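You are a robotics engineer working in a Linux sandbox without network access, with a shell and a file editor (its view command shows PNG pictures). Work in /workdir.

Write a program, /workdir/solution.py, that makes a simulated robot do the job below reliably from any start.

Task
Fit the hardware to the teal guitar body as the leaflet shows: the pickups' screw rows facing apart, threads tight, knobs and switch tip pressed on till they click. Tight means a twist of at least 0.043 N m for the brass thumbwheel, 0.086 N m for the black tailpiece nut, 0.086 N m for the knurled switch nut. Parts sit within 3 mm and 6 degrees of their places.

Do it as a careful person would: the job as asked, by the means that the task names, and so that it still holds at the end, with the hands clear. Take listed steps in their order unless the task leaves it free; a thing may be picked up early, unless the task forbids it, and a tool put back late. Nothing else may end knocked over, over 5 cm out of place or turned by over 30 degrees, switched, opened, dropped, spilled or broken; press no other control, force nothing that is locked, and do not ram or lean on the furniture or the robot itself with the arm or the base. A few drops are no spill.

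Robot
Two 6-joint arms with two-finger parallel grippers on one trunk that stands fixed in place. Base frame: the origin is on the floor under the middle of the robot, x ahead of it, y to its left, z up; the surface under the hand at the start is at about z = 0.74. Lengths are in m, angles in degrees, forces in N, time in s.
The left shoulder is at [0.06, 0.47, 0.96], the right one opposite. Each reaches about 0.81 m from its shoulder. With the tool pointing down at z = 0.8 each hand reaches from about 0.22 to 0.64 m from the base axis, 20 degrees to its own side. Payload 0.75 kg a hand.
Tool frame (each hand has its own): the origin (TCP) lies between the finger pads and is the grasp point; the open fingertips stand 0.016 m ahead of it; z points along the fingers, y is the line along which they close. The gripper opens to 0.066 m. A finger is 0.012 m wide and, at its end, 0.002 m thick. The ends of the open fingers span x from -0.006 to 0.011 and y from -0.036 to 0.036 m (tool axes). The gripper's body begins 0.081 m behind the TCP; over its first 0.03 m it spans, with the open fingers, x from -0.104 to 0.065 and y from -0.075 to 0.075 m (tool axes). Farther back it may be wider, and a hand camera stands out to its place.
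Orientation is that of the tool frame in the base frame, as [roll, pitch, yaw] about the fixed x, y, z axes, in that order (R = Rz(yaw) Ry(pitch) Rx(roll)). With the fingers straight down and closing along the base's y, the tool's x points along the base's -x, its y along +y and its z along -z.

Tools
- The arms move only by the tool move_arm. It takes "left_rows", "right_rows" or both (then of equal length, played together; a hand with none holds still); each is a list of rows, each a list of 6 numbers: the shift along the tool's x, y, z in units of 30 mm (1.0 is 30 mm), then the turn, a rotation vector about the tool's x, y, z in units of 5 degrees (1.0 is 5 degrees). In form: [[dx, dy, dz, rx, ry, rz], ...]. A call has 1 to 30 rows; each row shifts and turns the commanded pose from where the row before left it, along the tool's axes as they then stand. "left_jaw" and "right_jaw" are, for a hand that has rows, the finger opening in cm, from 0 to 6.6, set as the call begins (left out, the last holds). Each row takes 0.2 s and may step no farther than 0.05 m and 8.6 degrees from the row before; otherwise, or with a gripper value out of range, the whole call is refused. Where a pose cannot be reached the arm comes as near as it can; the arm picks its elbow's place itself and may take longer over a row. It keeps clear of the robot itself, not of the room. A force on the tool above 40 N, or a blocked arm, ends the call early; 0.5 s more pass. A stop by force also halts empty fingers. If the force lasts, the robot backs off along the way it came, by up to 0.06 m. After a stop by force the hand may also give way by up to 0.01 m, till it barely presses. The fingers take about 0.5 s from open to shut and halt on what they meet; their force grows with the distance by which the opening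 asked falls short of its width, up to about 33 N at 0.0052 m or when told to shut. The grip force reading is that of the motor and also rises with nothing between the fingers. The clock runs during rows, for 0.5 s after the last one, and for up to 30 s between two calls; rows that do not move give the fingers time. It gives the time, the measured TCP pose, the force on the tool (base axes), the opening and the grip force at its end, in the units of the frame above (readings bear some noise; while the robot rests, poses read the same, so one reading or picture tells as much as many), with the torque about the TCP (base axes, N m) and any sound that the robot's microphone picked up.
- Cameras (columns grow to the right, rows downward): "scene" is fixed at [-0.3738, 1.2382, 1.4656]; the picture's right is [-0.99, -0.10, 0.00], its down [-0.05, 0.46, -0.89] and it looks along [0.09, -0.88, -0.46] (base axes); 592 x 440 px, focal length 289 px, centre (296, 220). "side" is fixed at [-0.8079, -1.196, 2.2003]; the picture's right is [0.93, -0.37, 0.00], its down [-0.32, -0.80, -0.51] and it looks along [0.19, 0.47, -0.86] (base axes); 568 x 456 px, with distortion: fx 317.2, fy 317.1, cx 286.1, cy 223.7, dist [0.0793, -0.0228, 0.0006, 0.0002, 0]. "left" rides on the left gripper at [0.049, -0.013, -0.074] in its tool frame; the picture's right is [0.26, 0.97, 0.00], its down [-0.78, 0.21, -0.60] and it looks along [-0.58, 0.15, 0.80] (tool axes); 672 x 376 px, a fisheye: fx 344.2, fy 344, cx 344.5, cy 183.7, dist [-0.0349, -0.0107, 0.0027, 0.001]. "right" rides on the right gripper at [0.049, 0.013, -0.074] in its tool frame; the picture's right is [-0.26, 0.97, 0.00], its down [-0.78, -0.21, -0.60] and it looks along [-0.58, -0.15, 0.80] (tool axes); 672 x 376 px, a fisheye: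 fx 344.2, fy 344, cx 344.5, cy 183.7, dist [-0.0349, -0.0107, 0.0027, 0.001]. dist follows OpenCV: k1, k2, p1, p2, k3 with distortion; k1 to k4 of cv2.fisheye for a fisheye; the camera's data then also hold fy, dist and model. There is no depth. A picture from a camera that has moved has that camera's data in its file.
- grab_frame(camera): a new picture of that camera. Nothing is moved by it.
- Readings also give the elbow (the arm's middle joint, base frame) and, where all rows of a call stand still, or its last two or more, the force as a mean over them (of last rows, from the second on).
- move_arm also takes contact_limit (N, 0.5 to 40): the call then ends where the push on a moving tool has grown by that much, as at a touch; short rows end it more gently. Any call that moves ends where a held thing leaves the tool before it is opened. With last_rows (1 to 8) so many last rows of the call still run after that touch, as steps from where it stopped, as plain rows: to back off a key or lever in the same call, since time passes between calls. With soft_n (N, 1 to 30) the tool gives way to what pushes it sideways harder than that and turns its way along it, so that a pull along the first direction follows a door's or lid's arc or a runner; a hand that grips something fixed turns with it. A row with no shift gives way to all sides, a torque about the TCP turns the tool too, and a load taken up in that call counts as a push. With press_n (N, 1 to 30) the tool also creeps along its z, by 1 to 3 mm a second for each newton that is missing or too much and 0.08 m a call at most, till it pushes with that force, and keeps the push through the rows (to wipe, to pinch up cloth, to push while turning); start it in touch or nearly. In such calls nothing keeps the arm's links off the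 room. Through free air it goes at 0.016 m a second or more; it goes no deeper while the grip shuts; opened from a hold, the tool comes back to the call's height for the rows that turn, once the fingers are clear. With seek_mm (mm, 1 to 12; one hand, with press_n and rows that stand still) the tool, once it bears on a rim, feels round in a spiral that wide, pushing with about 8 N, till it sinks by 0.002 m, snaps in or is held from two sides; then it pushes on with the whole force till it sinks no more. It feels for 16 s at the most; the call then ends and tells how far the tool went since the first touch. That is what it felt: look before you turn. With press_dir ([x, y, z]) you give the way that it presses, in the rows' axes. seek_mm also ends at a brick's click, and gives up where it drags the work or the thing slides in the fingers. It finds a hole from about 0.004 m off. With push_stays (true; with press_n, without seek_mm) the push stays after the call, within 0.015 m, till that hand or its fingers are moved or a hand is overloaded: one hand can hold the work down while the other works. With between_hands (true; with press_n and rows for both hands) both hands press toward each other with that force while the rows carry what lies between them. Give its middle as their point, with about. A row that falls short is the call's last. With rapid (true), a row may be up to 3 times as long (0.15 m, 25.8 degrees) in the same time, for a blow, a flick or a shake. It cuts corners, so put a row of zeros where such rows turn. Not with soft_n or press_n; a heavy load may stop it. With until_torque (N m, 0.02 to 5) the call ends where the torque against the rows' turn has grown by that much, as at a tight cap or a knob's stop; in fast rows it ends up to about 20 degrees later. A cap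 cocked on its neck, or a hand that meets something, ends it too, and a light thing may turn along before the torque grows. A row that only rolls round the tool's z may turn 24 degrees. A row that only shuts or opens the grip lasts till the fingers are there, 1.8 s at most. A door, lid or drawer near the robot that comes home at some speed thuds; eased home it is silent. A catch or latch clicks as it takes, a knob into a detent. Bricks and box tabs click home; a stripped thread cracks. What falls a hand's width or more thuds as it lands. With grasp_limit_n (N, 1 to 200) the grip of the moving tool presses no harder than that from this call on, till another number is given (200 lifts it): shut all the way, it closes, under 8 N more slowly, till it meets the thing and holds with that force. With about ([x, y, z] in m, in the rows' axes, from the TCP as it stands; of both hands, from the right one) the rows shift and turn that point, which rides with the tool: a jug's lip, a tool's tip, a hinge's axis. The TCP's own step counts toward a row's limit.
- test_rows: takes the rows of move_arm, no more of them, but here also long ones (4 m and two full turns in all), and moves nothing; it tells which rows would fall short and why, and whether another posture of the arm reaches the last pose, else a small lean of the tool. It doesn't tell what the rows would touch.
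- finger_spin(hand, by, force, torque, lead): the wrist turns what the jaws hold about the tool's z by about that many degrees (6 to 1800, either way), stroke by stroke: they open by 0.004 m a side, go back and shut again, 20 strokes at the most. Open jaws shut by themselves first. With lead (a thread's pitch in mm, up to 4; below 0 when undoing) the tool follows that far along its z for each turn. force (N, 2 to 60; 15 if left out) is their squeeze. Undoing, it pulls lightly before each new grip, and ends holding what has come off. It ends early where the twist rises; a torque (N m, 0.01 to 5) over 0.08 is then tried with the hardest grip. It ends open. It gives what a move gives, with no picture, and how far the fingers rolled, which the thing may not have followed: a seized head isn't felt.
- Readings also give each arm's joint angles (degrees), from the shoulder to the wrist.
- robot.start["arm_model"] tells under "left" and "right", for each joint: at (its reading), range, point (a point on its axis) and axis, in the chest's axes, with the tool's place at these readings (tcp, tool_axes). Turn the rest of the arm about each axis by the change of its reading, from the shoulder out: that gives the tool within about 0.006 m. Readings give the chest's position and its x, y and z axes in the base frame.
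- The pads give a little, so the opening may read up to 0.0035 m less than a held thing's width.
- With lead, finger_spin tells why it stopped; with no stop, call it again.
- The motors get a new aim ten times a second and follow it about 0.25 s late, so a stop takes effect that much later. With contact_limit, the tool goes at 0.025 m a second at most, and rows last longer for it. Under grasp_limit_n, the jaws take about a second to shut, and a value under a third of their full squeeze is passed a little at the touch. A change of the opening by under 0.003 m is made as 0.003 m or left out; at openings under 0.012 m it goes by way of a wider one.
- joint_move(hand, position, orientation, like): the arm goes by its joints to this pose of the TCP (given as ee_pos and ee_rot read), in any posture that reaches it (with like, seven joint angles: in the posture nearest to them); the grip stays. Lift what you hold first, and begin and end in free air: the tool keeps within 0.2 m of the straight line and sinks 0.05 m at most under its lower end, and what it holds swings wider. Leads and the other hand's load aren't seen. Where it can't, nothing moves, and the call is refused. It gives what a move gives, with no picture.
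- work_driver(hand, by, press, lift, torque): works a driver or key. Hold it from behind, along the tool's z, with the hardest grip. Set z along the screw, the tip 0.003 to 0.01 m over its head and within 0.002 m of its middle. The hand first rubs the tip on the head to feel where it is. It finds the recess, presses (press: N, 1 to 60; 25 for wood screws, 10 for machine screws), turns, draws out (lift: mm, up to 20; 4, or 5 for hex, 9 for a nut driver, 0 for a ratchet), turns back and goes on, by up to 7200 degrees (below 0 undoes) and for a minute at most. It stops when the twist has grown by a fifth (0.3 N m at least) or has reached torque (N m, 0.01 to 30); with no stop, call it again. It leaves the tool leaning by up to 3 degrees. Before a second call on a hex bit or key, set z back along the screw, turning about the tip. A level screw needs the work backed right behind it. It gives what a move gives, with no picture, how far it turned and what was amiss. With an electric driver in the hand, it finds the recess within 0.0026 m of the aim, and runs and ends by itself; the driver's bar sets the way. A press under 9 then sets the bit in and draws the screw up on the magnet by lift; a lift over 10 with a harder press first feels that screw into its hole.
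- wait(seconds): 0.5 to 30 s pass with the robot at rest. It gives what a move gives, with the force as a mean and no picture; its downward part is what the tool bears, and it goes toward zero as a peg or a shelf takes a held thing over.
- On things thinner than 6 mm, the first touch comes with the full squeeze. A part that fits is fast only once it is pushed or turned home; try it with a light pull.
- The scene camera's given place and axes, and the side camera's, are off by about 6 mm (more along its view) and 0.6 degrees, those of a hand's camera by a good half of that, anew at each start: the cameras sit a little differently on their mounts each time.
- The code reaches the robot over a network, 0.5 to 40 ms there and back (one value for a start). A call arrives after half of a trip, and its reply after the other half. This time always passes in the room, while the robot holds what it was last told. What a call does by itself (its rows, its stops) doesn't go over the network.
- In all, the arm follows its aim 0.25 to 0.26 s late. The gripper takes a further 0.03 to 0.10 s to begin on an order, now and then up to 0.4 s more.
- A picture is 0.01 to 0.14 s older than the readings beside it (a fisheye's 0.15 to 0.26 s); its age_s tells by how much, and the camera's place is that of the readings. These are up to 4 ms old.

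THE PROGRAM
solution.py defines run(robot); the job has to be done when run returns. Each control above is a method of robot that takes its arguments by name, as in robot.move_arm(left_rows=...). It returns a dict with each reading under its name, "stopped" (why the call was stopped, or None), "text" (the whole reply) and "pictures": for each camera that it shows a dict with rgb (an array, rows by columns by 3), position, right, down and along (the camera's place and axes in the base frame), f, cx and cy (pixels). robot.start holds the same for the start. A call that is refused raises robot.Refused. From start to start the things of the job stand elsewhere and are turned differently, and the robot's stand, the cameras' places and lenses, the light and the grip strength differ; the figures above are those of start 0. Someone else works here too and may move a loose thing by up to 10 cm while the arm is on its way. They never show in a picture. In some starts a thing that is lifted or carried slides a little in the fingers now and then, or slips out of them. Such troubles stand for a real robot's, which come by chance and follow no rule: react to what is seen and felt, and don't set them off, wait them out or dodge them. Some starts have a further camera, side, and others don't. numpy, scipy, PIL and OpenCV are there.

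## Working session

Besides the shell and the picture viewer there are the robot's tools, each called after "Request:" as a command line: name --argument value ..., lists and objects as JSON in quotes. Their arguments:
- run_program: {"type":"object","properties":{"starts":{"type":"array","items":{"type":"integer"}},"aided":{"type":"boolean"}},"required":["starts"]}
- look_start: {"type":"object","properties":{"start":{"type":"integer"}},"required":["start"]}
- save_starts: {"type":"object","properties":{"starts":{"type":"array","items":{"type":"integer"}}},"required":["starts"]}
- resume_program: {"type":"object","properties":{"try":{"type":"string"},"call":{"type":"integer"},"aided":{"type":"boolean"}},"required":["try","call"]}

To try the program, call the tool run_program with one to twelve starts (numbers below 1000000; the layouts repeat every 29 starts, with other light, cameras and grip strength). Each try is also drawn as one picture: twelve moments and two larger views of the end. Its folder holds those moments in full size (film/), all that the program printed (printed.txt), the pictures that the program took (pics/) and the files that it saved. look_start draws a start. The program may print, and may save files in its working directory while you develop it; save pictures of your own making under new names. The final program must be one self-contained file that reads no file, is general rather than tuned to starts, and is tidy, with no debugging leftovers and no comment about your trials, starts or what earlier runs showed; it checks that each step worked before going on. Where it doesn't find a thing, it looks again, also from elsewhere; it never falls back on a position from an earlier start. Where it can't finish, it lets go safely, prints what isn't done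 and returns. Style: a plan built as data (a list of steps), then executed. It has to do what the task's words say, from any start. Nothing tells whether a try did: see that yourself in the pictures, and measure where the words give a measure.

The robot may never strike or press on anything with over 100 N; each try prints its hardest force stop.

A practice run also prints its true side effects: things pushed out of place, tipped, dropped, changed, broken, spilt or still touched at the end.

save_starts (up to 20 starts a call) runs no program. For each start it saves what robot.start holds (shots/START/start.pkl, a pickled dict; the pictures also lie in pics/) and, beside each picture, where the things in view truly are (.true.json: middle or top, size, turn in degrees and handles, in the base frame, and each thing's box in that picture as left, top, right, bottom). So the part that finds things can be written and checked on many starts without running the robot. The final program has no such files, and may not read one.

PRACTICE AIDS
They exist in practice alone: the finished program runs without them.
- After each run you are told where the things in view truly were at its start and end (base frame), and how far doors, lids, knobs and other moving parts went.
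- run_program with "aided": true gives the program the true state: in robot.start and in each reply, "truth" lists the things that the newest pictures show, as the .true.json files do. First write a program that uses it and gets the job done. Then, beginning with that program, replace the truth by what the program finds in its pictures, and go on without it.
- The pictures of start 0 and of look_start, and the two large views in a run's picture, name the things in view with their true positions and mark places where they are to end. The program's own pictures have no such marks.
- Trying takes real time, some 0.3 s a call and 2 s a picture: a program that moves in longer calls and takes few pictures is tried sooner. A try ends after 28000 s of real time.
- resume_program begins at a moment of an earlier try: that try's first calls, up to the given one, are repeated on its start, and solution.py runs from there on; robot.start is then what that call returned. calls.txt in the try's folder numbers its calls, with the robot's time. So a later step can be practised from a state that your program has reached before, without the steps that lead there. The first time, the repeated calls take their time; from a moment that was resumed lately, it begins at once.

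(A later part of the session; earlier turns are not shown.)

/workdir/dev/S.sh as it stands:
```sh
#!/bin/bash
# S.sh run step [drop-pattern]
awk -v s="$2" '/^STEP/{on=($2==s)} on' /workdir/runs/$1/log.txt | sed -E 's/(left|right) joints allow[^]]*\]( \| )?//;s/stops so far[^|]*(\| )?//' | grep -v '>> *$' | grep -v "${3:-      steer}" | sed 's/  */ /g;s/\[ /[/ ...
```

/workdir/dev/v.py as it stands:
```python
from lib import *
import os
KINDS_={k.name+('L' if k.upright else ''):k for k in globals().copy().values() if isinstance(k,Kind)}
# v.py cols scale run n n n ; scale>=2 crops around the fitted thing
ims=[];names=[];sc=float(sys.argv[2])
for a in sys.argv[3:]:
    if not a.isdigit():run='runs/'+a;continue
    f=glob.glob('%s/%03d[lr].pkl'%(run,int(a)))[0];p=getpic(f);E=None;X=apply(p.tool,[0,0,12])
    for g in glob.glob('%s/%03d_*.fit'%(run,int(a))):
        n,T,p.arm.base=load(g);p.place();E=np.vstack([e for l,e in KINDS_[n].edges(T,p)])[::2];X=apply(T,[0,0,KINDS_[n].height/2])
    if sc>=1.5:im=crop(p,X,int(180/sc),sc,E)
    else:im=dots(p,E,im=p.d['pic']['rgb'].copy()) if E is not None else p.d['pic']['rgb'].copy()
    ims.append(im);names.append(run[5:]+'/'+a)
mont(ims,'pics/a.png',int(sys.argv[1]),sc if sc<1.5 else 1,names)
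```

View /workdir/pics/a.png

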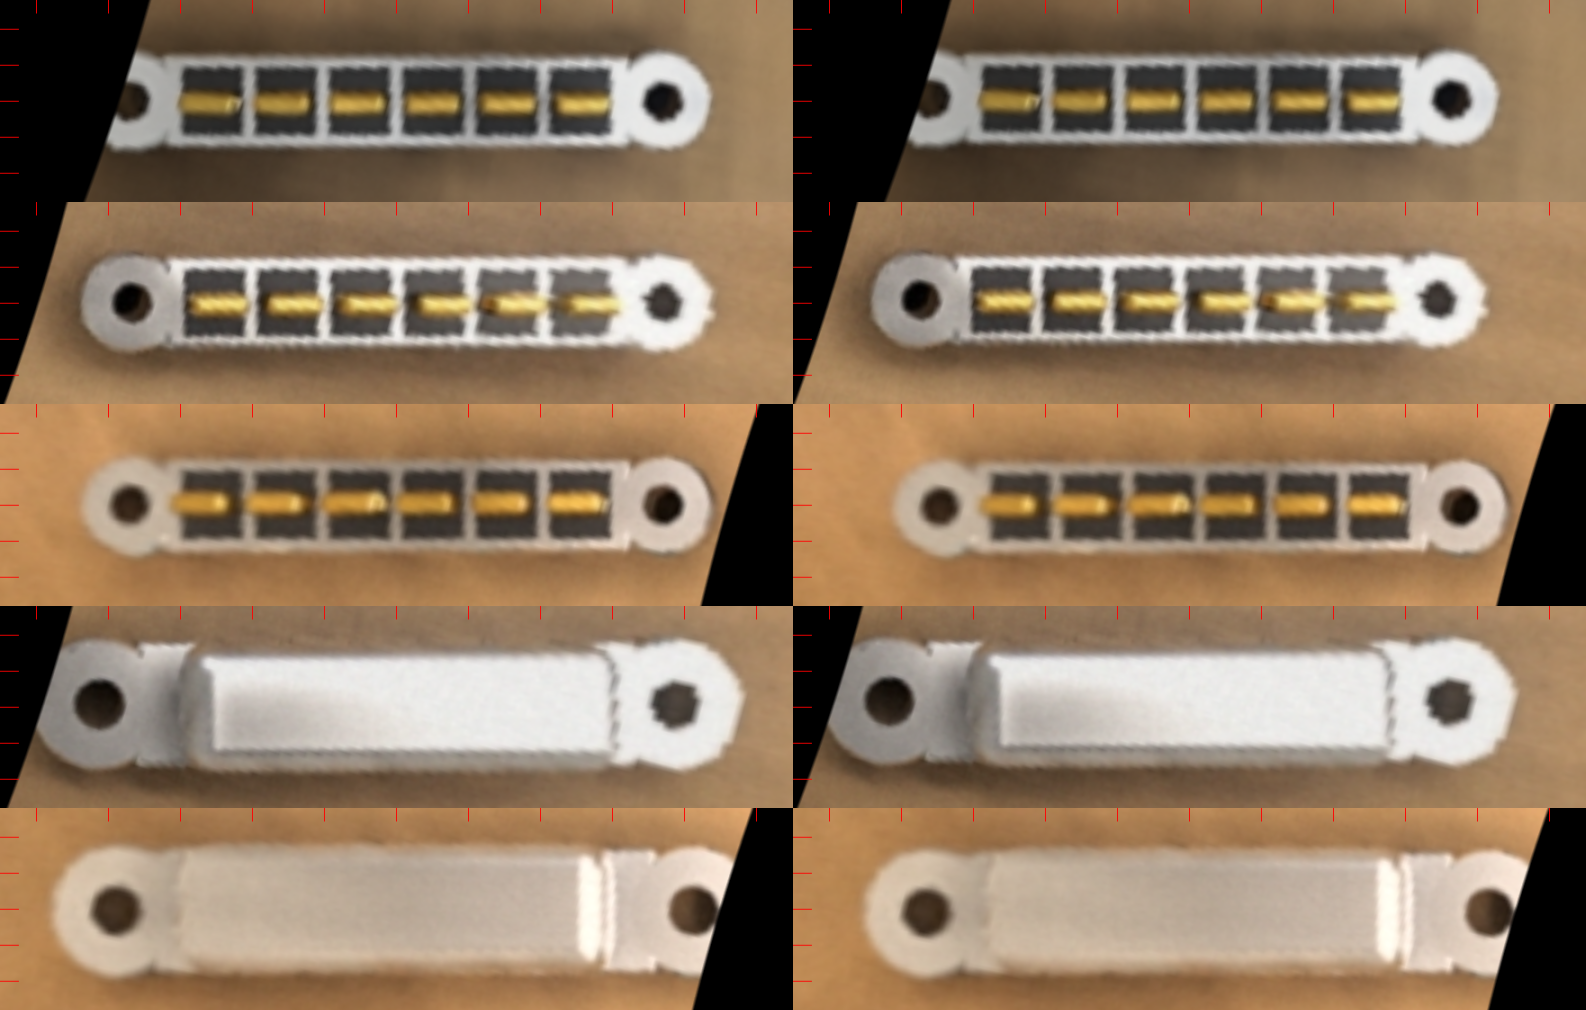

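```bash
cd /workdir; ls runs/024_start55 | grep -v pkl | grep -v fit | head -40 | tr '\n' ' '; sed -n '1785,1797p' runs/024_start55/calls.txt | cut -c1-330; head -30 dev/e1.py
```

```text
calls.txt film film.png log.txt pics printed.txt solution.py state_0.pk state_1.pk state_10.pk state_11.pk state_12.pk state_13.pk state_14.pk state_15.pk state_16.pk state_17.pk state_2.pk state_3.pk state_4.pk state_5.pk state_6.pk state_7.pk state_8.pk state_9.pk state_stock.pk 1785 2538.5 s move_arm
1786 2539.5 s move_arm
1787 2541.6 s move_arm
1788 2543.4 s move_arm
1789 2544.3 s move_arm
1790 2546.5 s move_arm
1791 2548.4 s move_arm
1792 2549.5 s move_arm
1793 2550.5 s move_arm
1794 2551.4 s move_arm
1795 2552.4 s move_arm
1796 2553.3 s move_arm
1797 2554.5 s move_arm
def run(robot):
    import builtins,io,contextlib
    log=[]
    with contextlib.redirect_stdout(io.StringIO()):
        A={h:Arm(robot,h) for h in SG}
        for h,a in A.items(): a.go([0.35,-SG[h]*0.3,0.95],down())
        for h,a in A.items():
            p=np.array([0.45,-SG[h]*0.12,0.87]);R=leaned(h,p,0);a.go(p+[0,0,.03],R);a.go(p,R,extra=1)
            for jaw in (6.6,5,4,3,2,1,0):
                a.send([a.qc]*4,jaw);a.pic('f')
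            a.send([a.qc]*4,3)
            if h=='left':
                def step(tag,dq,n=1):
                    a.send([a.qc+np.radians(dq)*(i+1)/n for i in range(n)]);log.append((tag,a.qc.copy(),a.q.copy(),a.p.copy(),a.last[h+'_contact_force'],a.last['t']))
                for i in range(8):step('zero',np.zeros(6))
                for j,s in ((3,.08),(4,.08),(5,.15),(0,.06)):
                    for sg in (1,-1):
                        for i in range(10):step(f'q{j}',np.eye(6)[j]*s*sg)
                for i in range(12):
                    q=ik(h,fk(h,a.qc)[0]-[0,0,.0007],fk(h,a.qc)[1]);step('z',np.degrees(q-a.qc))
            a.go([0.35,-SG[h]*0.3,0.95],down())
    pickle.dump(log,open('log.pkl','wb'))
```

```bash
cd /workdir; dev/S.sh 024_start47 9 "body" | head -30; dev/S.sh 024_start47 8 | grep -E "leg|insp|truth|TROU"; echo; dev/S.sh 024_start32 8 | grep -vE "stroke |body" | tail -22;  dev/S.sh 024_start32 9 "body" | head -12; echo; dev/S.sh 024_start55 8 | grep -vE "stroke |body" | sed -n '10,40p'; dev/S.sh 024_start55 9 | grep truth
```

```text
STEP 9 tailpiece nut 2 t0
 spot tailpiece nut 0.19B 0.11 0.09 0.09 0.07 0.06B
 spot tailpiece nut 0.15 0.15B 0.14 0.11 0.09 0.08
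 spot tailpiece nut 0.39B 0.19B 0.14 0.14 0.14 0.12B
 leg left last cost 0.1 lean 0 t1417 #869 gap 65.5 ff 0 F [-25. 14. -2.] 
 inspect p185 tailpiece nut [0. 0. 0. 0. 0. 0.] 0/30
TROUBLE the tailpiece nut is not where it was t1421 #871 gap 65.5 ff 0 F [19. -15. -1.] 
 spot tailpiece nut 0.10 0.06 0.06 0.06 0.06 0.06
 spot tailpiece nut 0.17B 0.11 0.11 0.09B 0.08B 0.08B
 spot tailpiece nut 0.16B 0.12 0.11 0.10 0.10 0.08
 spot tailpiece nut 0.38B 0.20B 0.12 0.09B 0.08B 0.08
 leg left last cost 0.0 lean 0 t1513 #954 gap 65.5 ff 0 F [-13. 7. 0.] 
 inspect p225 tailpiece nut [0. 0. 0. 0. 0. 0.] 0/29
TROUBLE the tailpiece nut is not where it was t1517 #956 gap 65.5 ff 0 F [19. -15. -3.] 
 spot tailpiece nut 0.09 0.08 0.07 0.07 0.05B 0.05
 spot tailpiece nut 0.21B 0.14 0.11 0.08 0.08 0.07B
 spot tailpiece nut 0.18B 0.14 0.12 0.10 0.10 0.09
 spot tailpiece nut 0.39B 0.38B 0.22B 0.14B 0.09 0.08
 leg left last cost 0.0 lean 0 t1611 #1039 gap 65.5 ff 0 F [-25. 14. -2.] 
 inspect p265 tailpiece nut [0. 0. 0. 0. 0. 0.] 0/34
TROUBLE the tailpiece nut is not where it was t1616 #1041 gap 65.5 ff 0 F [19. -14. -3.] 
 spot tailpiece nut 0.08 0.07 0.07 0.06 0.05 0.05B
 spot tailpiece nut 0.16B 0.10 0.09 0.09 0.07B 0.07B
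 spot tailpiece nut 0.16B 0.14 0.11 0.11 0.08 0.08
 spot tailpiece nut 0.40B 0.32B 0.17B 0.13 0.12B 0.11
 leg left last cost 0.0 lean 0 t1708 #1124 gap 65.5 ff 0 F [-26. 13. -2.] 
 inspect p305 tailpiece nut [0. 0. 0. 0. 0. 0.] 0/32
TROUBLE the tailpiece nut is not where it was t1713 #1126 gap 65.5 ff 0 F [19. -14. -2.] 
 spot tailpiece nut 0.07 0.07 0.07B 0.07 0.06 0.05B
 spot tailpiece nut 0.20B 0.10B 0.09 0.08 0.07B 0.05
 leg right relay cost 3.7 lean 12 t936 #570 gap 65.5 ff 0 F [10. 2. -1.] 
 inspect p140 tailpiece nut [-2. -0.6 -1.5 -0. -0. 0.] 49/50
 leg left last cost 0.0 lean 0 t991 #588 gap 65.3 ff 0 F [12. -3. -1.] 
 inspect p143 tailpiece nut [1.1 0.6 -0.3 -0. -0. -0.] 45/49
 truth [([-111.0, 43.0, 16.0], [9, 22], 12.0, 0)]

 inspect p82 tailpiece nut [0.9 0.2 -0.7 0. 0.1 0.] 41/50
 at [-0.71 0.35 -0.56 -0.06 -0.7 -0.36] t981 #568 gap 34.0 ff 0 F [3. -2. 4.] 
 shut [-0.85 0.08 -0.16 -0.06 -0.8 -0.36] t983 #569 gap 16.8 ff 28 F [4. -2. 7.] 
 in hand p83 tailpiece nut [-0.1 0.2 0.7 0. -0.1 -0.] 32/51
 #571 >> stopped in row 4 (left hand): the held thing left the tool
TROUBLE the left arm was stopped on its way: stopped in row 4 (left hand): the held thing left the tool
 relocated p85 tailpiece nut [1.5 0.6 2.3 4.4 -0.7 0.] 67/114
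 leg left last cost 0.1 lean 4 t993 #578 gap 66.0 ff 0 F [-19. 17. -2.] 
 inspect p86 tailpiece nut [-0.6 0.1 -0.2 0. 0. -0.] 42/50
 at [-1.31 -0.33 -0.37 -0.04 -0.5 0.12] t1005 #587 gap 34.0 ff 0 F [-14. 11. 1.] 
 shut [-1.57 0.35 -0.66 -0.14 -0.51 0.12] t1007 #588 gap 16.5 ff 28 F [-13. 10. 1.] 
 in hand p87 tailpiece nut [1. 0. 0.5 -0. -0. -0.] 31/52
 #590 >> stopped in row 5 (left hand): the held thing left the tool
TROUBLE the left arm was stopped on its way: stopped in row 5 (left hand): the held thing left the tool
 relocated p89 tailpiece nut [0.6 0.7 1.4 -1.6 1.1 -0.] 78/105
 strokes -96 -156 lean 0
 #676 >> stopped in row 8 (left hand): the torque grew by the amount asked
 #683 >> stopped in row 9 (left hand): the torque grew by the amount asked
 #691 >> stopped in row 8 (left hand): the torque grew by the amount asked
 released p90 tailpiece nut [-1.2 0.6 1.3 -0.5 0.5 0.] 23/49
 truth [([-111.0, 42.0, 16.0], [9, 22], -132.0, 0)]
== saved 8 call 696
STEP 9 tailpiece nut 2 t0
 spot tailpiece nut 0.19B 0.09 0.08 0.08B 0.08 0.06
 spot tailpiece nut 0.14B 0.10 0.10 0.09 0.08 0.07
 spot tailpiece nut 0.35B 0.14B 0.13 0.12 0.10 0.09B
 leg left last cost 0.0 lean 0 t1255 #776 gap 66.0 ff 0 F [-23. 12. -1.] 
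 inspect p129 tailpiece nut [0. 0. 0. 0. 0. 0.] 0/30
TROUBLE the tailpiece nut is not where it was t1261 #778 gap 66.0 ff 0 F [18. -13. -2.] 
 spot tailpiece nut 0.11 0.11B 0.08 0.07B 0.06 0.06
 spot tailpiece nut 0.20B 0.12 0.08B 0.08 0.08 0.08
 spot tailpiece nut 0.17B 0.14 0.14 0.11 0.09 0.07B
 spot tailpiece nut 0.45B 0.38B 0.20B 0.11B 0.10 0.09
 leg left last cost 0.0 lean 0 t1354 #861 gap 66.0 ff 0 F [-24. 11. -2.] 

 inspect p94 tailpiece nut [0.4 -1.7 -0.2 0. -0. 0.] 46/47
 at [-0.35 -0.46 -0.15 -0.04 -0.5 0.23] t821 #453 gap 33.9 ff 0 F [-8. 8. 2.] 
 shut [-1.06 -0.4 -0.34 -0.05 -0.5 0.23] t823 #454 gap 16.5 ff 33 F [-7. 7. 1.] 
 in hand p95 tailpiece nut [0.4 0.1 0.2 0. -0. -0.] 32/45
 in hand p96 tailpiece nut [-0.4 -0.2 0.7 0. -0.1 -0.] 32/45
 over [0.33 0.23 11.08 0.13 -0.13 0.1] t828 #459 gap 16.5 ff 33 F [0. -1. 5.] 
 in [0.26 -0.02 6.48 0.13 -0.13 0.09] t830 #460 gap 16.5 ff 33 F [-1. -0. 5.] 
 down [0.26 -0.02 6.48 0.13 -0.13 0.09] t830 #460 gap 16.5 ff 33 F [-1. -0. 5.] 
 strokes -105 -156 lean 0
TROUBLE the fingers did not get around the tailpiece nut t863 #487 gap 25.8 ff 0 F [-14. 7. 1.] 
 relocated p98 tailpiece nut [-0.1 -0.4 6.2 -3.2 7.6 -0.] 71/100
 leg left last cost 0.2 lean 8 t873 #493 gap 65.8 ff 0 F [-17. 8. 0.] 
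 inspect p99 tailpiece nut [-0.6 -0. 0. -0. -0. -0.] 29/48
 at [-0.71 0.31 0.16 -0.1 -0.73 0.45] t881 #498 gap 33.6 ff 0 F [-13. 9. 1.] 
 shut [-0.79 -0.01 -0.04 0.14 -0.49 0.06] t882 #499 gap 16.8 ff 33 F [-13. 8. 1.] 
 in hand p100 tailpiece nut [-0.1 -0.1 -0.2 -0. 0. 0.] 19/45
 #501 >> stopped in row 6 (left hand): the force on the tool passed its limit at 40 N (the readings are from after the stop)
TROUBLE the left arm was stopped on its way: stopped in row 6 (left hand): the force on the tool passed its limit at 40 N (the readings are from after the stop)
 #504 >> stopped in row 4 (left hand): the held thing left the tool
 relocated p102 tailpiece nut [-0.2 0.6 6.8 3.9 3.9 -0.1] 66/101
 leg left last cost 0.1 lean 6 t895 #510 gap 66.1 ff 0 F [-18. 8. 0.] 
 inspect p103 tailpiece nut [0.3 -0.4 -0.2 -0. 0. -0.] 34/48
 at [-0.74 0.12 -0.17 -0.04 0.13 -0.41] t903 #515 gap 33.9 ff 0 F [-7. 4. -2.] 
 shut [-0.85 -0.03 -0.36 -0.04 0.23 -0.41] t905 #516 gap 16.2 ff 33 F [-7. 5. -0.] 
 in hand p104 tailpiece nut [-3.7 0.5 6.4 0.3 14. 0.] 29/42
 at [-0.89 -0.22 -0.64 0.05 -0.47 -0.45] t909 #521 gap 26.3 ff 0 F [6. -2. -1.] 
 shut [-0.5 0.43 -0.13 -0.05 -0.47 -0.44] t911 #522 gap 16.2 ff 33 F [12. -3. 2.] 
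 in hand p105 tailpiece nut [2.2 -0.3 0.5 -0. -0. 0.] 25/49
 at [-0.28 0.61 -0.13 -0.15 0.33 -0.4] t915 #526 gap 26.3 ff 0 F [-6. 3. -3.] 
 shut [-0.56 -0.1 -0.05 0.14 0.33 -0.32] t916 #527 gap 16.2 ff 33 F [-7. 2. 0.] 
 #528 >> stopped in row 6 (left hand): the held thing left the tool
 truth [([-111.0, 42.0, 22.0], [15, 28], -100.0, 0)]
```

```bash
cd /workdir; dev/S.sh 024_start34 11 "body" | head -12; dev/S.sh 024_start34 12 "body" | head -40; grep "spot" runs/024_start34/log.txt | head -14;  grep "spot" runs/024_start47/log.txt | head -14
```

```text
STEP 11 control panel t0
 leg right last cost 5.0 lean 23 t1319 #716 gap 36.8 ff 0 F [11. 2. -2.] 
 inspect p94 control panel [7.1 8.3 -0.2 -0. 0. 0.7] 39/145
TROUBLE the control panel is not where it was t1354 #719 gap 65.8 ff 0 F [2. 1. 5.] 
 spot control panel 0.87 0.10 0.09 0.08 0.07 0.01
 leg right last cost 5.0 lean 23 t1359 #723 gap 65.8 ff 0 F [11. 7. -3.] 
 inspect p96 control panel [0.5 -0.2 -0.7 0.2 0.2 0.2] 118/136
 steer [-0.38 1.16 0.09]
 steer [-0.4 0.57 -0.41]
 at [0.35 -0.41 0.6 -0.81 0.05 -0.17] t1371 #728 gap 49.8 ff 0 F [1. -0. 5.] 
 shut [-0.15 -0.7 0.49 -0.8 0.05 -0.17] t1373 #729 gap 32.8 ff 33 F [3. 2. 5.] 
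 in hand p97 control panel [-0.1 -0.3 0.3 0.7 -0.2 0.2] 101/148
STEP 12 knob 1 t0
 leg right relay cost 3.0 lean 0 t1403 #747 gap 65.7 ff 0 F [-1. -3. 3.] 
 inspect p99 knob [-1.7 -1.6 -0.4 0. -0. 0.] 13/43
TROUBLE the knob is not where it was t1408 #749 gap 65.7 ff 0 F [-1. 0. 7.] 
 spot knob 0.60 0.29 0.24B 0.20 0.16B 0.14B
 leg right relay cost 3.0 lean 0 t1413 #753 gap 65.7 ff 0 F [1. -1. -9.] 
 inspect p101 knob [0.4 -3.1 -0.4 0. -0. 0.] 14/42
TROUBLE the knob is not where it was t1418 #755 gap 65.7 ff 0 F [2. 1. 6.] 
 spot knob 0.40 0.34 0.20B 0.18B 0.14B 0.10B
 spot knob 0.40 0.24B 0.18B 0.12 0.10B 0.09
 spot knob 0.62 0.20B 0.15B 0.13B 0.13B 0.08
 leg right relay cost 3.0 lean 0 t1460 #804 gap 65.7 ff 0 F [12. 2. -3.] 
 inspect p124 knob [-2.5 -1.9 -0.5 0. -0. 0.] 13/42
TROUBLE the knob is not where it was t1484 #807 gap 65.7 ff 0 F [0. 1. 6.] 
 spot knob 0.36 0.26 0.21B 0.20 0.17B 0.15B
 spot knob 0.39 0.26B 0.21B 0.11B 0.10 0.09
 spot knob 0.39 0.21B 0.17B 0.12B 0.10 0.10
 leg right relay cost 3.0 lean 0 t1526 #856 gap 65.7 ff 0 F [10. 2. -3.] 
 inspect p147 knob [-4.5 -3. -0.7 -0. -0. -0.] 17/42
TROUBLE the knob is not where it was t1551 #859 gap 65.7 ff 0 F [2. 1. 7.] 
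 spot knob 0.43 0.29B 0.26 0.21B 0.18 0.14B
 spot knob 0.40 0.28B 0.15B 0.14 0.13 0.13B
 spot knob 0.81 0.24B 0.13B 0.12 0.12B 0.10
 leg right relay cost 3.0 lean 0 t1593 #908 gap 65.7 ff 0 F [11. 2. -3.] 
 inspect p170 knob [-3.3 -1.9 -0.7 0. -0. -0.] 16/42
TROUBLE the knob is not where it was t1618 #911 gap 65.7 ff 0 F [2. -0. 7.] 
 spot knob 0.34 0.31B 0.29 0.26B 0.19 0.15B
 spot knob 0.34 0.25B 0.25B 0.12 0.10B 0.10
 spot knob 0.65 0.21B 0.20B 0.14 0.13B 0.11
 leg right relay cost 3.0 lean 0 t1661 #960 gap 65.7 ff 0 F [11. 2. -2.] 
 inspect p193 knob [-5.5 -1.6 -0.4 -0. -0. -0.] 17/42
TROUBLE the knob is not where it was t1687 #963 gap 65.7 ff 0 F [1. 1. 6.] 
 spot knob 0.36 0.30B 0.28 0.27 0.19B 0.15
 spot knob 0.36 0.23B 0.23 0.20B 0.16 0.14B
 spot knob 0.25 0.19B 0.16B 0.13 0.11 0.10B
 spot knob 0.55B 0.42 0.23 0.22B 0.21 0.19
 leg left last cost 0.1 lean 0 t1787 #1048 gap 65.9 ff 0 F [-23. 12. -2.] 
 inspect p233 knob [-2. -3.1 -0. 0. -0. -0.] 3/19
TROUBLE the knob is not where it was t1792 #1050 gap 65.9 ff 0 F [19. -15. -1.] 
FAILED 12 the knob could not be fitted
  spot control panel 0.83 0.11 0.11 0.09 0.09 0.09
  spot pickguard 0.75 0.28 0.27 0.25 0.23 0.20
  spot tailpiece 0.81 0.09 0.09 0.08 0.07 0.07
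  spot pickup ring 0.75 0.71 0.06 0.06 0.05 0.03
  spot bridge 0.78 0.12 0.12 0.10 0.08 0.07
  spot pickup 0.83 0.70 0.10 0.09 0.06 0.05
  spot switch plate 0.91 0.26 0.06 0.04 0.04 0.01
  spot output jack 0.60 0.13 0.09 0.07 0.06 0.05
  spot thumbwheel 0.92 0.89 0.22 0.05 0.04 0.04
  spot switch nut 0.80 0.23 0.19 0.10 0.09 0.05
  spot knob 0.80 0.74 0.72 0.37 0.09 0.08
  spot tailpiece nut 0.78 0.77 0.14 0.09 0.08 0.05
  spot switch tip 0.79L 0.28 0.10L 0.08L 0.08L 0.07
  spot control panel 0.87 0.10 0.09 0.08 0.07 0.01
  spot control panel 0.84 0.09 0.08 0.07 0.06 0.03
  spot pickguard 0.78 0.26 0.26 0.23 0.21 0.19
  spot tailpiece 0.77 0.14 0.11 0.06 0.05 0.04
  spot pickup ring 0.78 0.64 0.06 0.06 0.04 0.03
  spot bridge 0.76 0.13 0.12 0.09 0.08 0.06
  spot pickup 0.65 0.57 0.22 0.12 0.09 0.08
  spot switch plate 0.55 0.27 0.08 0.03
  spot output jack 0.61 0.11 0.07 0.07 0.05 0.05
  spot thumbwheel 0.90 0.79 0.16 0.03
  spot switch nut 0.76 0.22 0.17 0.17 0.17 0.04
  spot knob 0.71 0.68 0.51 0.49 0.34 0.14
  spot tailpiece nut 0.82 0.12 0.12 0.09 0.07 0.06
  spot switch tip 0.84L 0.21L 0.20 0.15 0.10L 0.08L
  spot bridge 0.78 0.08 0.07 0.04 0.04
```

```bash
cd /workdir; dev/S.sh 024_start29 19 "steer\|body" | head -24; dev/S.sh 024_start43 19 "steer\|body" | head -60; dev/S.sh 024_start34 19 "steer\|body" | head -30
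```

```text
STEP 19 switch tip t0
 leg right relay cost 24.1 lean 35 t1838 #1055 gap 65.4 ff 0 F [23. 16. 0.] 
 inspect p193 switch tip [0.5 1. -0.2 -0. -0. -177.2] 38/42
 #1059 >> right hand out of reach, approached as far as the arm can: row 29 (row 29: joint 2 at its end (1 is at the shoulder); short by 0.002 m and 5.0 degrees)
 #1060 >> right hand out of reach, approached as far as the arm can: row 6 (row 6: joint 2 at its end (1 is at the shoulder); short by 0.002 m and 4.0 degrees)
 #1061 >> right hand out of reach, approached as far as the arm can: row 2 (row 2: joint 2 at its end (1 is at the shoulder); short by 0.005 m and 0.0 degrees)
 #1063 >> right hand out of reach, approached as far as the arm can: row 2 (row 2: joint 2 at its end (1 is at the shoulder); short by 0.005 m and 0.0 degrees)
 #1065 >> right hand out of reach, approached as far as the arm can: row 2 (row 2: joint 2 at its end (1 is at the shoulder); short by 0.005 m and 0.0 degrees)
 at [97.38 91.31 53.96 -6.64 -10.48 23.11] t1887 #1066 gap 24.6 ff 0 F [-7. -2. 0.] 
TROUBLE the fingers did not get around the switch tip t1887 #1066 gap 24.6 ff 0 F [-7. -2. 0.] 
 spot switch tip 0.81L 0.19 0.13 0.06L 0.05L 0.04L
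 leg right relay cost 23.6 lean 28 t1894 #1070 gap 66.0 ff 0 F [28. 8. -1.] 
 inspect p195 switch tip [-0.9 -1.3 0.1 0. 0. -1.7] 39/41
 at [-0.12 -0.39 -0.49 -0.24 -0.12 -0.24] t1912 #1074 gap 41.1 ff 0 F [-24. -6. 4.] 
 shut [-0.67 -0.14 -0.4 -0.34 -0.12 -0.24] t1914 #1075 gap 9.9 ff 33 F [-17. -4. 3.] 
 in hand p196 switch tip [-1.7 0.4 0.2 0. 1. -0.1] 14/24
 put [0.2 1.93 2.44 1.68 -0.15 0.04] t1923 #1081 gap 9.9 ff 33 F [9. 9. 7.] 
 leg right last cost 11.8 lean 42 t1926 #1083 gap 18.9 ff 0 F [16. 14. -5.] 
 inspect p197 switch tip [0. 4.2 0.4 0. -0. -178.6] 33/34
 #1087 >> right hand out of reach, approached as far as the arm can: row 16 (row 16: joint 2 at its end (1 is at the shoulder); short by 0.001 m and 5.0 degrees)
 #1090 >> right hand out of reach, approached as far as the arm can: row 1 (row 1: joint 2 at its end (1 is at the shoulder); short by 0.004 m and 0.0 degrees)
 #1096 >> right hand out of reach, approached as far as the arm can: row 2 (row 2: joint 2 at its end (1 is at the shoulder); short by 0.003 m and 0.0 degrees)
 #1102 >> right hand out of reach, approached as far as the arm can: row 1 (row 1: joint 2 at its end (1 is at the shoulder); short by 0.005 m and 0.0 degrees)
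 at [-95.36 -41.29 92.41 -0.34 15.82 -42.37] t2009 #1103 gap 27.9 ff 0 F [1. 1. 1.] 
STEP 19 switch tip t0
 leg right relay cost 15.3 lean 7 t2095 #1249 gap 66.0 ff 0 F [-22. -15. -1.] 
 inspect p153 switch tip [1.4 -1.3 0.1 0. 0. 0.4] 42/43
 at [-0.75 0.01 -0.74 -0.38 -0.17 -0.06] t2115 #1255 gap 27.9 ff 0 F [-16. -6. 4.] 
 shut [-0.99 0.45 -0.97 -0.36 -0.08 -0.15] t2117 #1256 gap 10.5 ff 26 F [-11. -4. 3.] 
 in hand p154 switch tip [-0.1 0.1 -0.1 0. -0.1 -0.1] 32/34
 put [0.05 0.37 1.41 0.02 0.23 -0.15] t2126 #1262 gap 10.5 ff 26 F [-12. -9. 4.] 
 leg right last cost 11.0 lean 48 t2128 #1264 gap 18.7 ff 0 F [15. 14. -6.] 
 inspect p155 switch tip [0.6 -1.1 0.3 0. 0. -0.6] 44/44
 at [-0.36 0.45 -0.45 0.05 0.07 -0.47] t2141 #1271 gap 27.5 ff 0 F [5. 2. 0.] 
 shut [-0.76 0.16 -0.29 0.1 0.06 -0.6] t2143 #1272 gap 10.5 ff 26 F [3. 3. 1.] 
 in hand p156 switch tip [-0.1 -0.1 -0.9 -0. 0.3 0.] 26/30
 put [-0.92 0.49 -0.26 0.13 -0.22 0.11] t2155 #1277 gap 10.5 ff 26 F [-8. 1. 6.] 
 leg right last cost 0.3 lean 6 t2158 #1279 gap 18.4 ff 0 F [1. 0. -8.] 
 inspect p157 switch tip [2.5 1.4 -0.1 0. -0. 0.] 35/35
 at [0.24 0.31 0.08 0.11 0.65 0.22] t2171 #1286 gap 27.9 ff 0 F [9. 1. -3.] 
 shut [1.11 0.07 0.2 0.1 0.66 0.22] t2173 #1287 gap 10.2 ff 26 F [9. 2. -0.] 
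 in hand p158 switch tip [-1.2 0.2 -0.1 -0. 0.1 0.] 26/27
 in hand p159 switch tip [-0.1 0. 0.1 -0. -0. 0.] 24/26
 over [0.4 0.03 8.8 0.31 -0.18 -0.24] t2180 #1293 gap 10.2 ff 26 F [9. 8. -1.] 
 in [0.56 0.91 7.73 1.02 -0.2 -0.31] t2181 #1294 gap 10.2 ff 26 F [13. 10. 5.] 
 #1296 >> the right tool went since the first touch: [0.0008, 0.0004, -0.0035]
 seek [0.39 4.27 4.26 3.37 0.99 -0.67] t2200 #1297 gap 10.2 ff 26 F [-3. 6. 9.] 
 down [2.44 3.98 13.29 2.11 -0.35 -0.21] t2201 #1298 gap 10.2 ff 26 F [-15. -12. 1.] 
 in hand p161 switch tip [2.7 0. -0.1 0. 0.1 -0.] 15/30
 over [0.31 0.09 8.38 0.21 -0.08 -0.58] t2206 #1303 gap 10.2 ff 26 F [7. 5. 4.] 
 in [0.17 1.11 7.58 0.51 -0.19 -0.48] t2207 #1304 gap 10.2 ff 26 F [-10. -10. 5.] 
 #1306 >> the right tool went since the first touch: [0.0032, 0.0032, -0.0051] | stopped in row 2 (right hand): it sank and bears again, or is held from two sides
 seek [-0.22 7.54 0.23 2.69 -0.86 -0.38] t2223 #1307 gap 10.5 ff 26 F [12. 9. 3.] 
 down [1.21 3.65 8.44 1.68 -0.92 -0.53] t2225 #1309 gap 10.2 ff 25 F [19. 16. -2.] 
 in hand p163 switch tip [0.3 0.2 -1.3 0.3 10. 0.] 17/30
 over [0.37 0.29 9.13 0.51 0.02 0.17] t2231 #1315 gap 10.2 ff 26 F [-7. -6. 4.] 
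 in [-0.2 2.06 9.46 1.02 0. 0.18] t2232 #1316 gap 10.2 ff 26 F [-12. -10. 6.] 
 #1318 >> the right tool went since the first touch: [-0.0057, -0.0007, -0.0038]
 seek [-3.27 -1.04 5.43 2.92 0.62 0.87] t2250 #1319 gap 10.5 ff 26 F [-11. -4. 8.] 
 down [4.22 3.41 12.47 1.6 0.16 0.55] t2251 #1320 gap 10.5 ff 26 F [-11. -9. 2.] 
TROUBLE the switch tip would not go into its place t2252 #1321 gap 10.5 ff 26 F [-12. -9. 2.] 
 in hand p165 switch tip [2. -0.2 0.2 1.6 8.7 -0.1] 22/35
 put [0.31 2.21 0.73 0.14 0.01 -0.] t2263 #1328 gap 10.5 ff 26 F [4. 2. 8.] 
 spot switch tip 0.91L 0.45 0.21 0.07L 0.07L 0.07
 leg right relay cost 15.1 lean 7 t2271 #1333 gap 66.0 ff 0 F [-13. -3. -1.] 
 inspect p167 switch tip [0.2 -0.1 0.2 0. 0. -0.7] 43/43
 at [-0.94 0.12 0.13 -0.13 -0.25 0.09] t2285 #1338 gap 27.9 ff 0 F [-13. -1. 4.] 
 shut [-1.2 0.22 0.01 -0.23 -0.25 0.09] t2287 #1339 gap 10.5 ff 26 F [-11. -1. 4.] 
 in hand p168 switch tip [-0.1 0.1 -0.2 0. -0.3 -0.1] 32/34
 put [0.05 1.32 0.53 -0.08 0.33 -0.28] t2298 #1346 gap 10.5 ff 26 F [9. 8. 6.] 
 leg right last cost 11.0 lean 48 t2301 #1348 gap 18.4 ff 0 F [1. 2. -8.] 
 inspect p169 switch tip [-0.5 -1.1 0.2 0. -0. -0.3] 44/44
 at [-0.13 0.96 -0.03 0.01 -0.01 -0.16] t2312 #1353 gap 27.5 ff 0 F [-8. -4. 3.] 
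 shut [-0.36 1.24 -0.31 0.11 -0.1 -0.16] t2314 #1354 gap 10.5 ff 26 F [-9. -4. 2.] 
 in hand p170 switch tip [0.8 -0.1 -0.7 0. 0.4 -0.] 28/29
 put [-0.76 0.38 0.78 -0.07 -0. 0.11] t2326 #1359 gap 10.2 ff 26 F [-10. 2. 6.] 
 leg right last cost 0.3 lean 6 t2329 #1361 gap 18.4 ff 0 F [-1. 1. -8.] 
 inspect p171 switch tip [2.5 0.9 -0. 0. -0. 0.] 36/36
 at [-0.08 0.53 0.41 0.1 0.53 0.11] t2342 #1367 gap 27.5 ff 0 F [-5. -0. -2.] 
 shut [-0.56 0.74 0.05 0.01 0.42 0.11] t2343 #1368 gap 10.5 ff 26 F [-5. -1. 0.] 
 in hand p172 switch tip [-0.6 0.2 -0.1 -0. 0.1 0.] 28/28
 in hand p173 switch tip [-0. 0. 0.1 0.1 -0. -0.] 28/29
 over [-0.12 -0.19 9.17 0.11 0.11 -0.38] t2352 #1375 gap 10.5 ff 26 F [-12. -9. -2.] 
 in [0.81 1.63 7.1 1.11 0.07 -0.34] t2352 #1376 gap 10.5 ff 26 F [13. 12. 9.] 
STEP 19 switch tip t0
 leg right relay cost 15.4 lean 0 t2201 #1293 gap 65.7 ff 0 F [10. 8. -5.] 
 inspect p263 switch tip [1. -0.6 0.2 -0. -0. -0.8] 45/45
 at [-0.8 0.12 -0.19 0.04 -0.78 0.31] t2221 #1300 gap 27.6 ff 0 F [-11. -4. 4.] 
 shut [-0.88 -0.32 -0.27 -0.25 -0.49 0.31] t2223 #1301 gap 10.6 ff 33 F [-11. -2. 4.] 
 in hand p264 switch tip [0.1 0.1 -0.1 0. -0. 0.1] 37/37
 put [0.9 -0.84 -0.46 -0.01 -0.04 -0.19] t2232 #1305 gap 10.6 ff 33 F [-12. -0. 6.] 
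 leg right last cost 12.3 lean 42 t2235 #1307 gap 18.6 ff 0 F [3. -1. -8.] 
 inspect p265 switch tip [-2. -1.9 -0.4 -0. 0. -0.4] 35/37
 at [0.11 0.04 0.22 0.12 0.18 -0.48] t2250 #1313 gap 27.6 ff 0 F [-5. 1. -5.] 
 shut [0.14 0.15 -0.35 0.19 0.27 -0.63] t2252 #1314 gap 10.5 ff 33 F [18. -3. -1.] 
 in hand p266 switch tip [-1.7 -0.1 0. 0. 2.1 0.1] 21/27
 put [-0.35 0.31 -0.54 -0.18 -0.22 0.34] t2268 #1320 gap 10.5 ff 33 F [-11. -5. 6.] 
 leg right last cost 1.5 lean 12 t2272 #1322 gap 18.5 ff 0 F [11. 7. -10.] 
 inspect p267 switch tip [-0.9 0.3 0.3 0.1 -0. 0.] 38/38
 at [-0. -0.04 0.06 0.21 0.06 -0.01] t2282 #1327 gap 28.0 ff 0 F [8. 7. -2.] 
 shut [1.68 -0.54 0.02 0.21 0.56 -0.01] t2284 #1328 gap 9.9 ff 33 F [1. 1. -1.] 
 in hand p268 switch tip [-0.6 0.2 -0.2 -0. 0.1 0.] 25/32
 in hand p269 switch tip [0. 0. -0.1 -0. 0. 0.] 31/32
 over [-0.14 0.22 9.05 -0.02 0.07 -0.19] t2293 #1337 gap 9.9 ff 33 F [8. 5. 2.] 
 in [-0.45 -0.95 3.17 0.28 0.07 -0.17] t2294 #1338 gap 9.9 ff 33 F [12. 9. 10.] 
 down [-0.74 -0.72 3.93 -0.62 0.07 -0.19] t2296 #1340 gap 9.9 ff 33 F [-25. -16. 4.] 
 #1350 >> heard: snap
 press 9 [147.82 97.53 46.48] t2309 #1350 gap 0.0 ff 26 F [19. 13. 24.] 
 released p270 switch tip [-0.3 -0.6 -1.5 -0.1 0.1 -0.] 33/33
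 truth []
== saved 19 call 1354
END fails [12] t2316
```

```bash
cd /workdir; python3 dev/v.py 5 5 024_start29 193 195 196 197 199 024_start43 153 155 159 161 173; dev/S.sh 024_start29 19 | grep -E "inspect|hand p|truth"
```

```text
 inspect p193 switch tip [0.5 1. -0.2 -0. -0. -177.2] 38/42
 inspect p195 switch tip [-0.9 -1.3 0.1 0. 0. -1.7] 39/41
 in hand p196 switch tip [-1.7 0.4 0.2 0. 1. -0.1] 14/24
 inspect p197 switch tip [0. 4.2 0.4 0. -0. -178.6] 33/34
 inspect p199 switch tip [0.8 3.5 0.5 -0. -0.1 -179.3] 40/40
 inspect p201 switch tip [-0.5 0.6 -0.1 -0. 0. 179.2] 33/34
 inspect p203 switch tip [-0.3 1.5 0.6 -0. -0.1 -178.7] 40/40
 inspect p205 switch tip [-0.8 3.5 0.4 -0. 0.1 179.9] 38/38
 inspect p207 switch tip [0.8 2.7 0.4 0. -0. -179.9] 33/34
```

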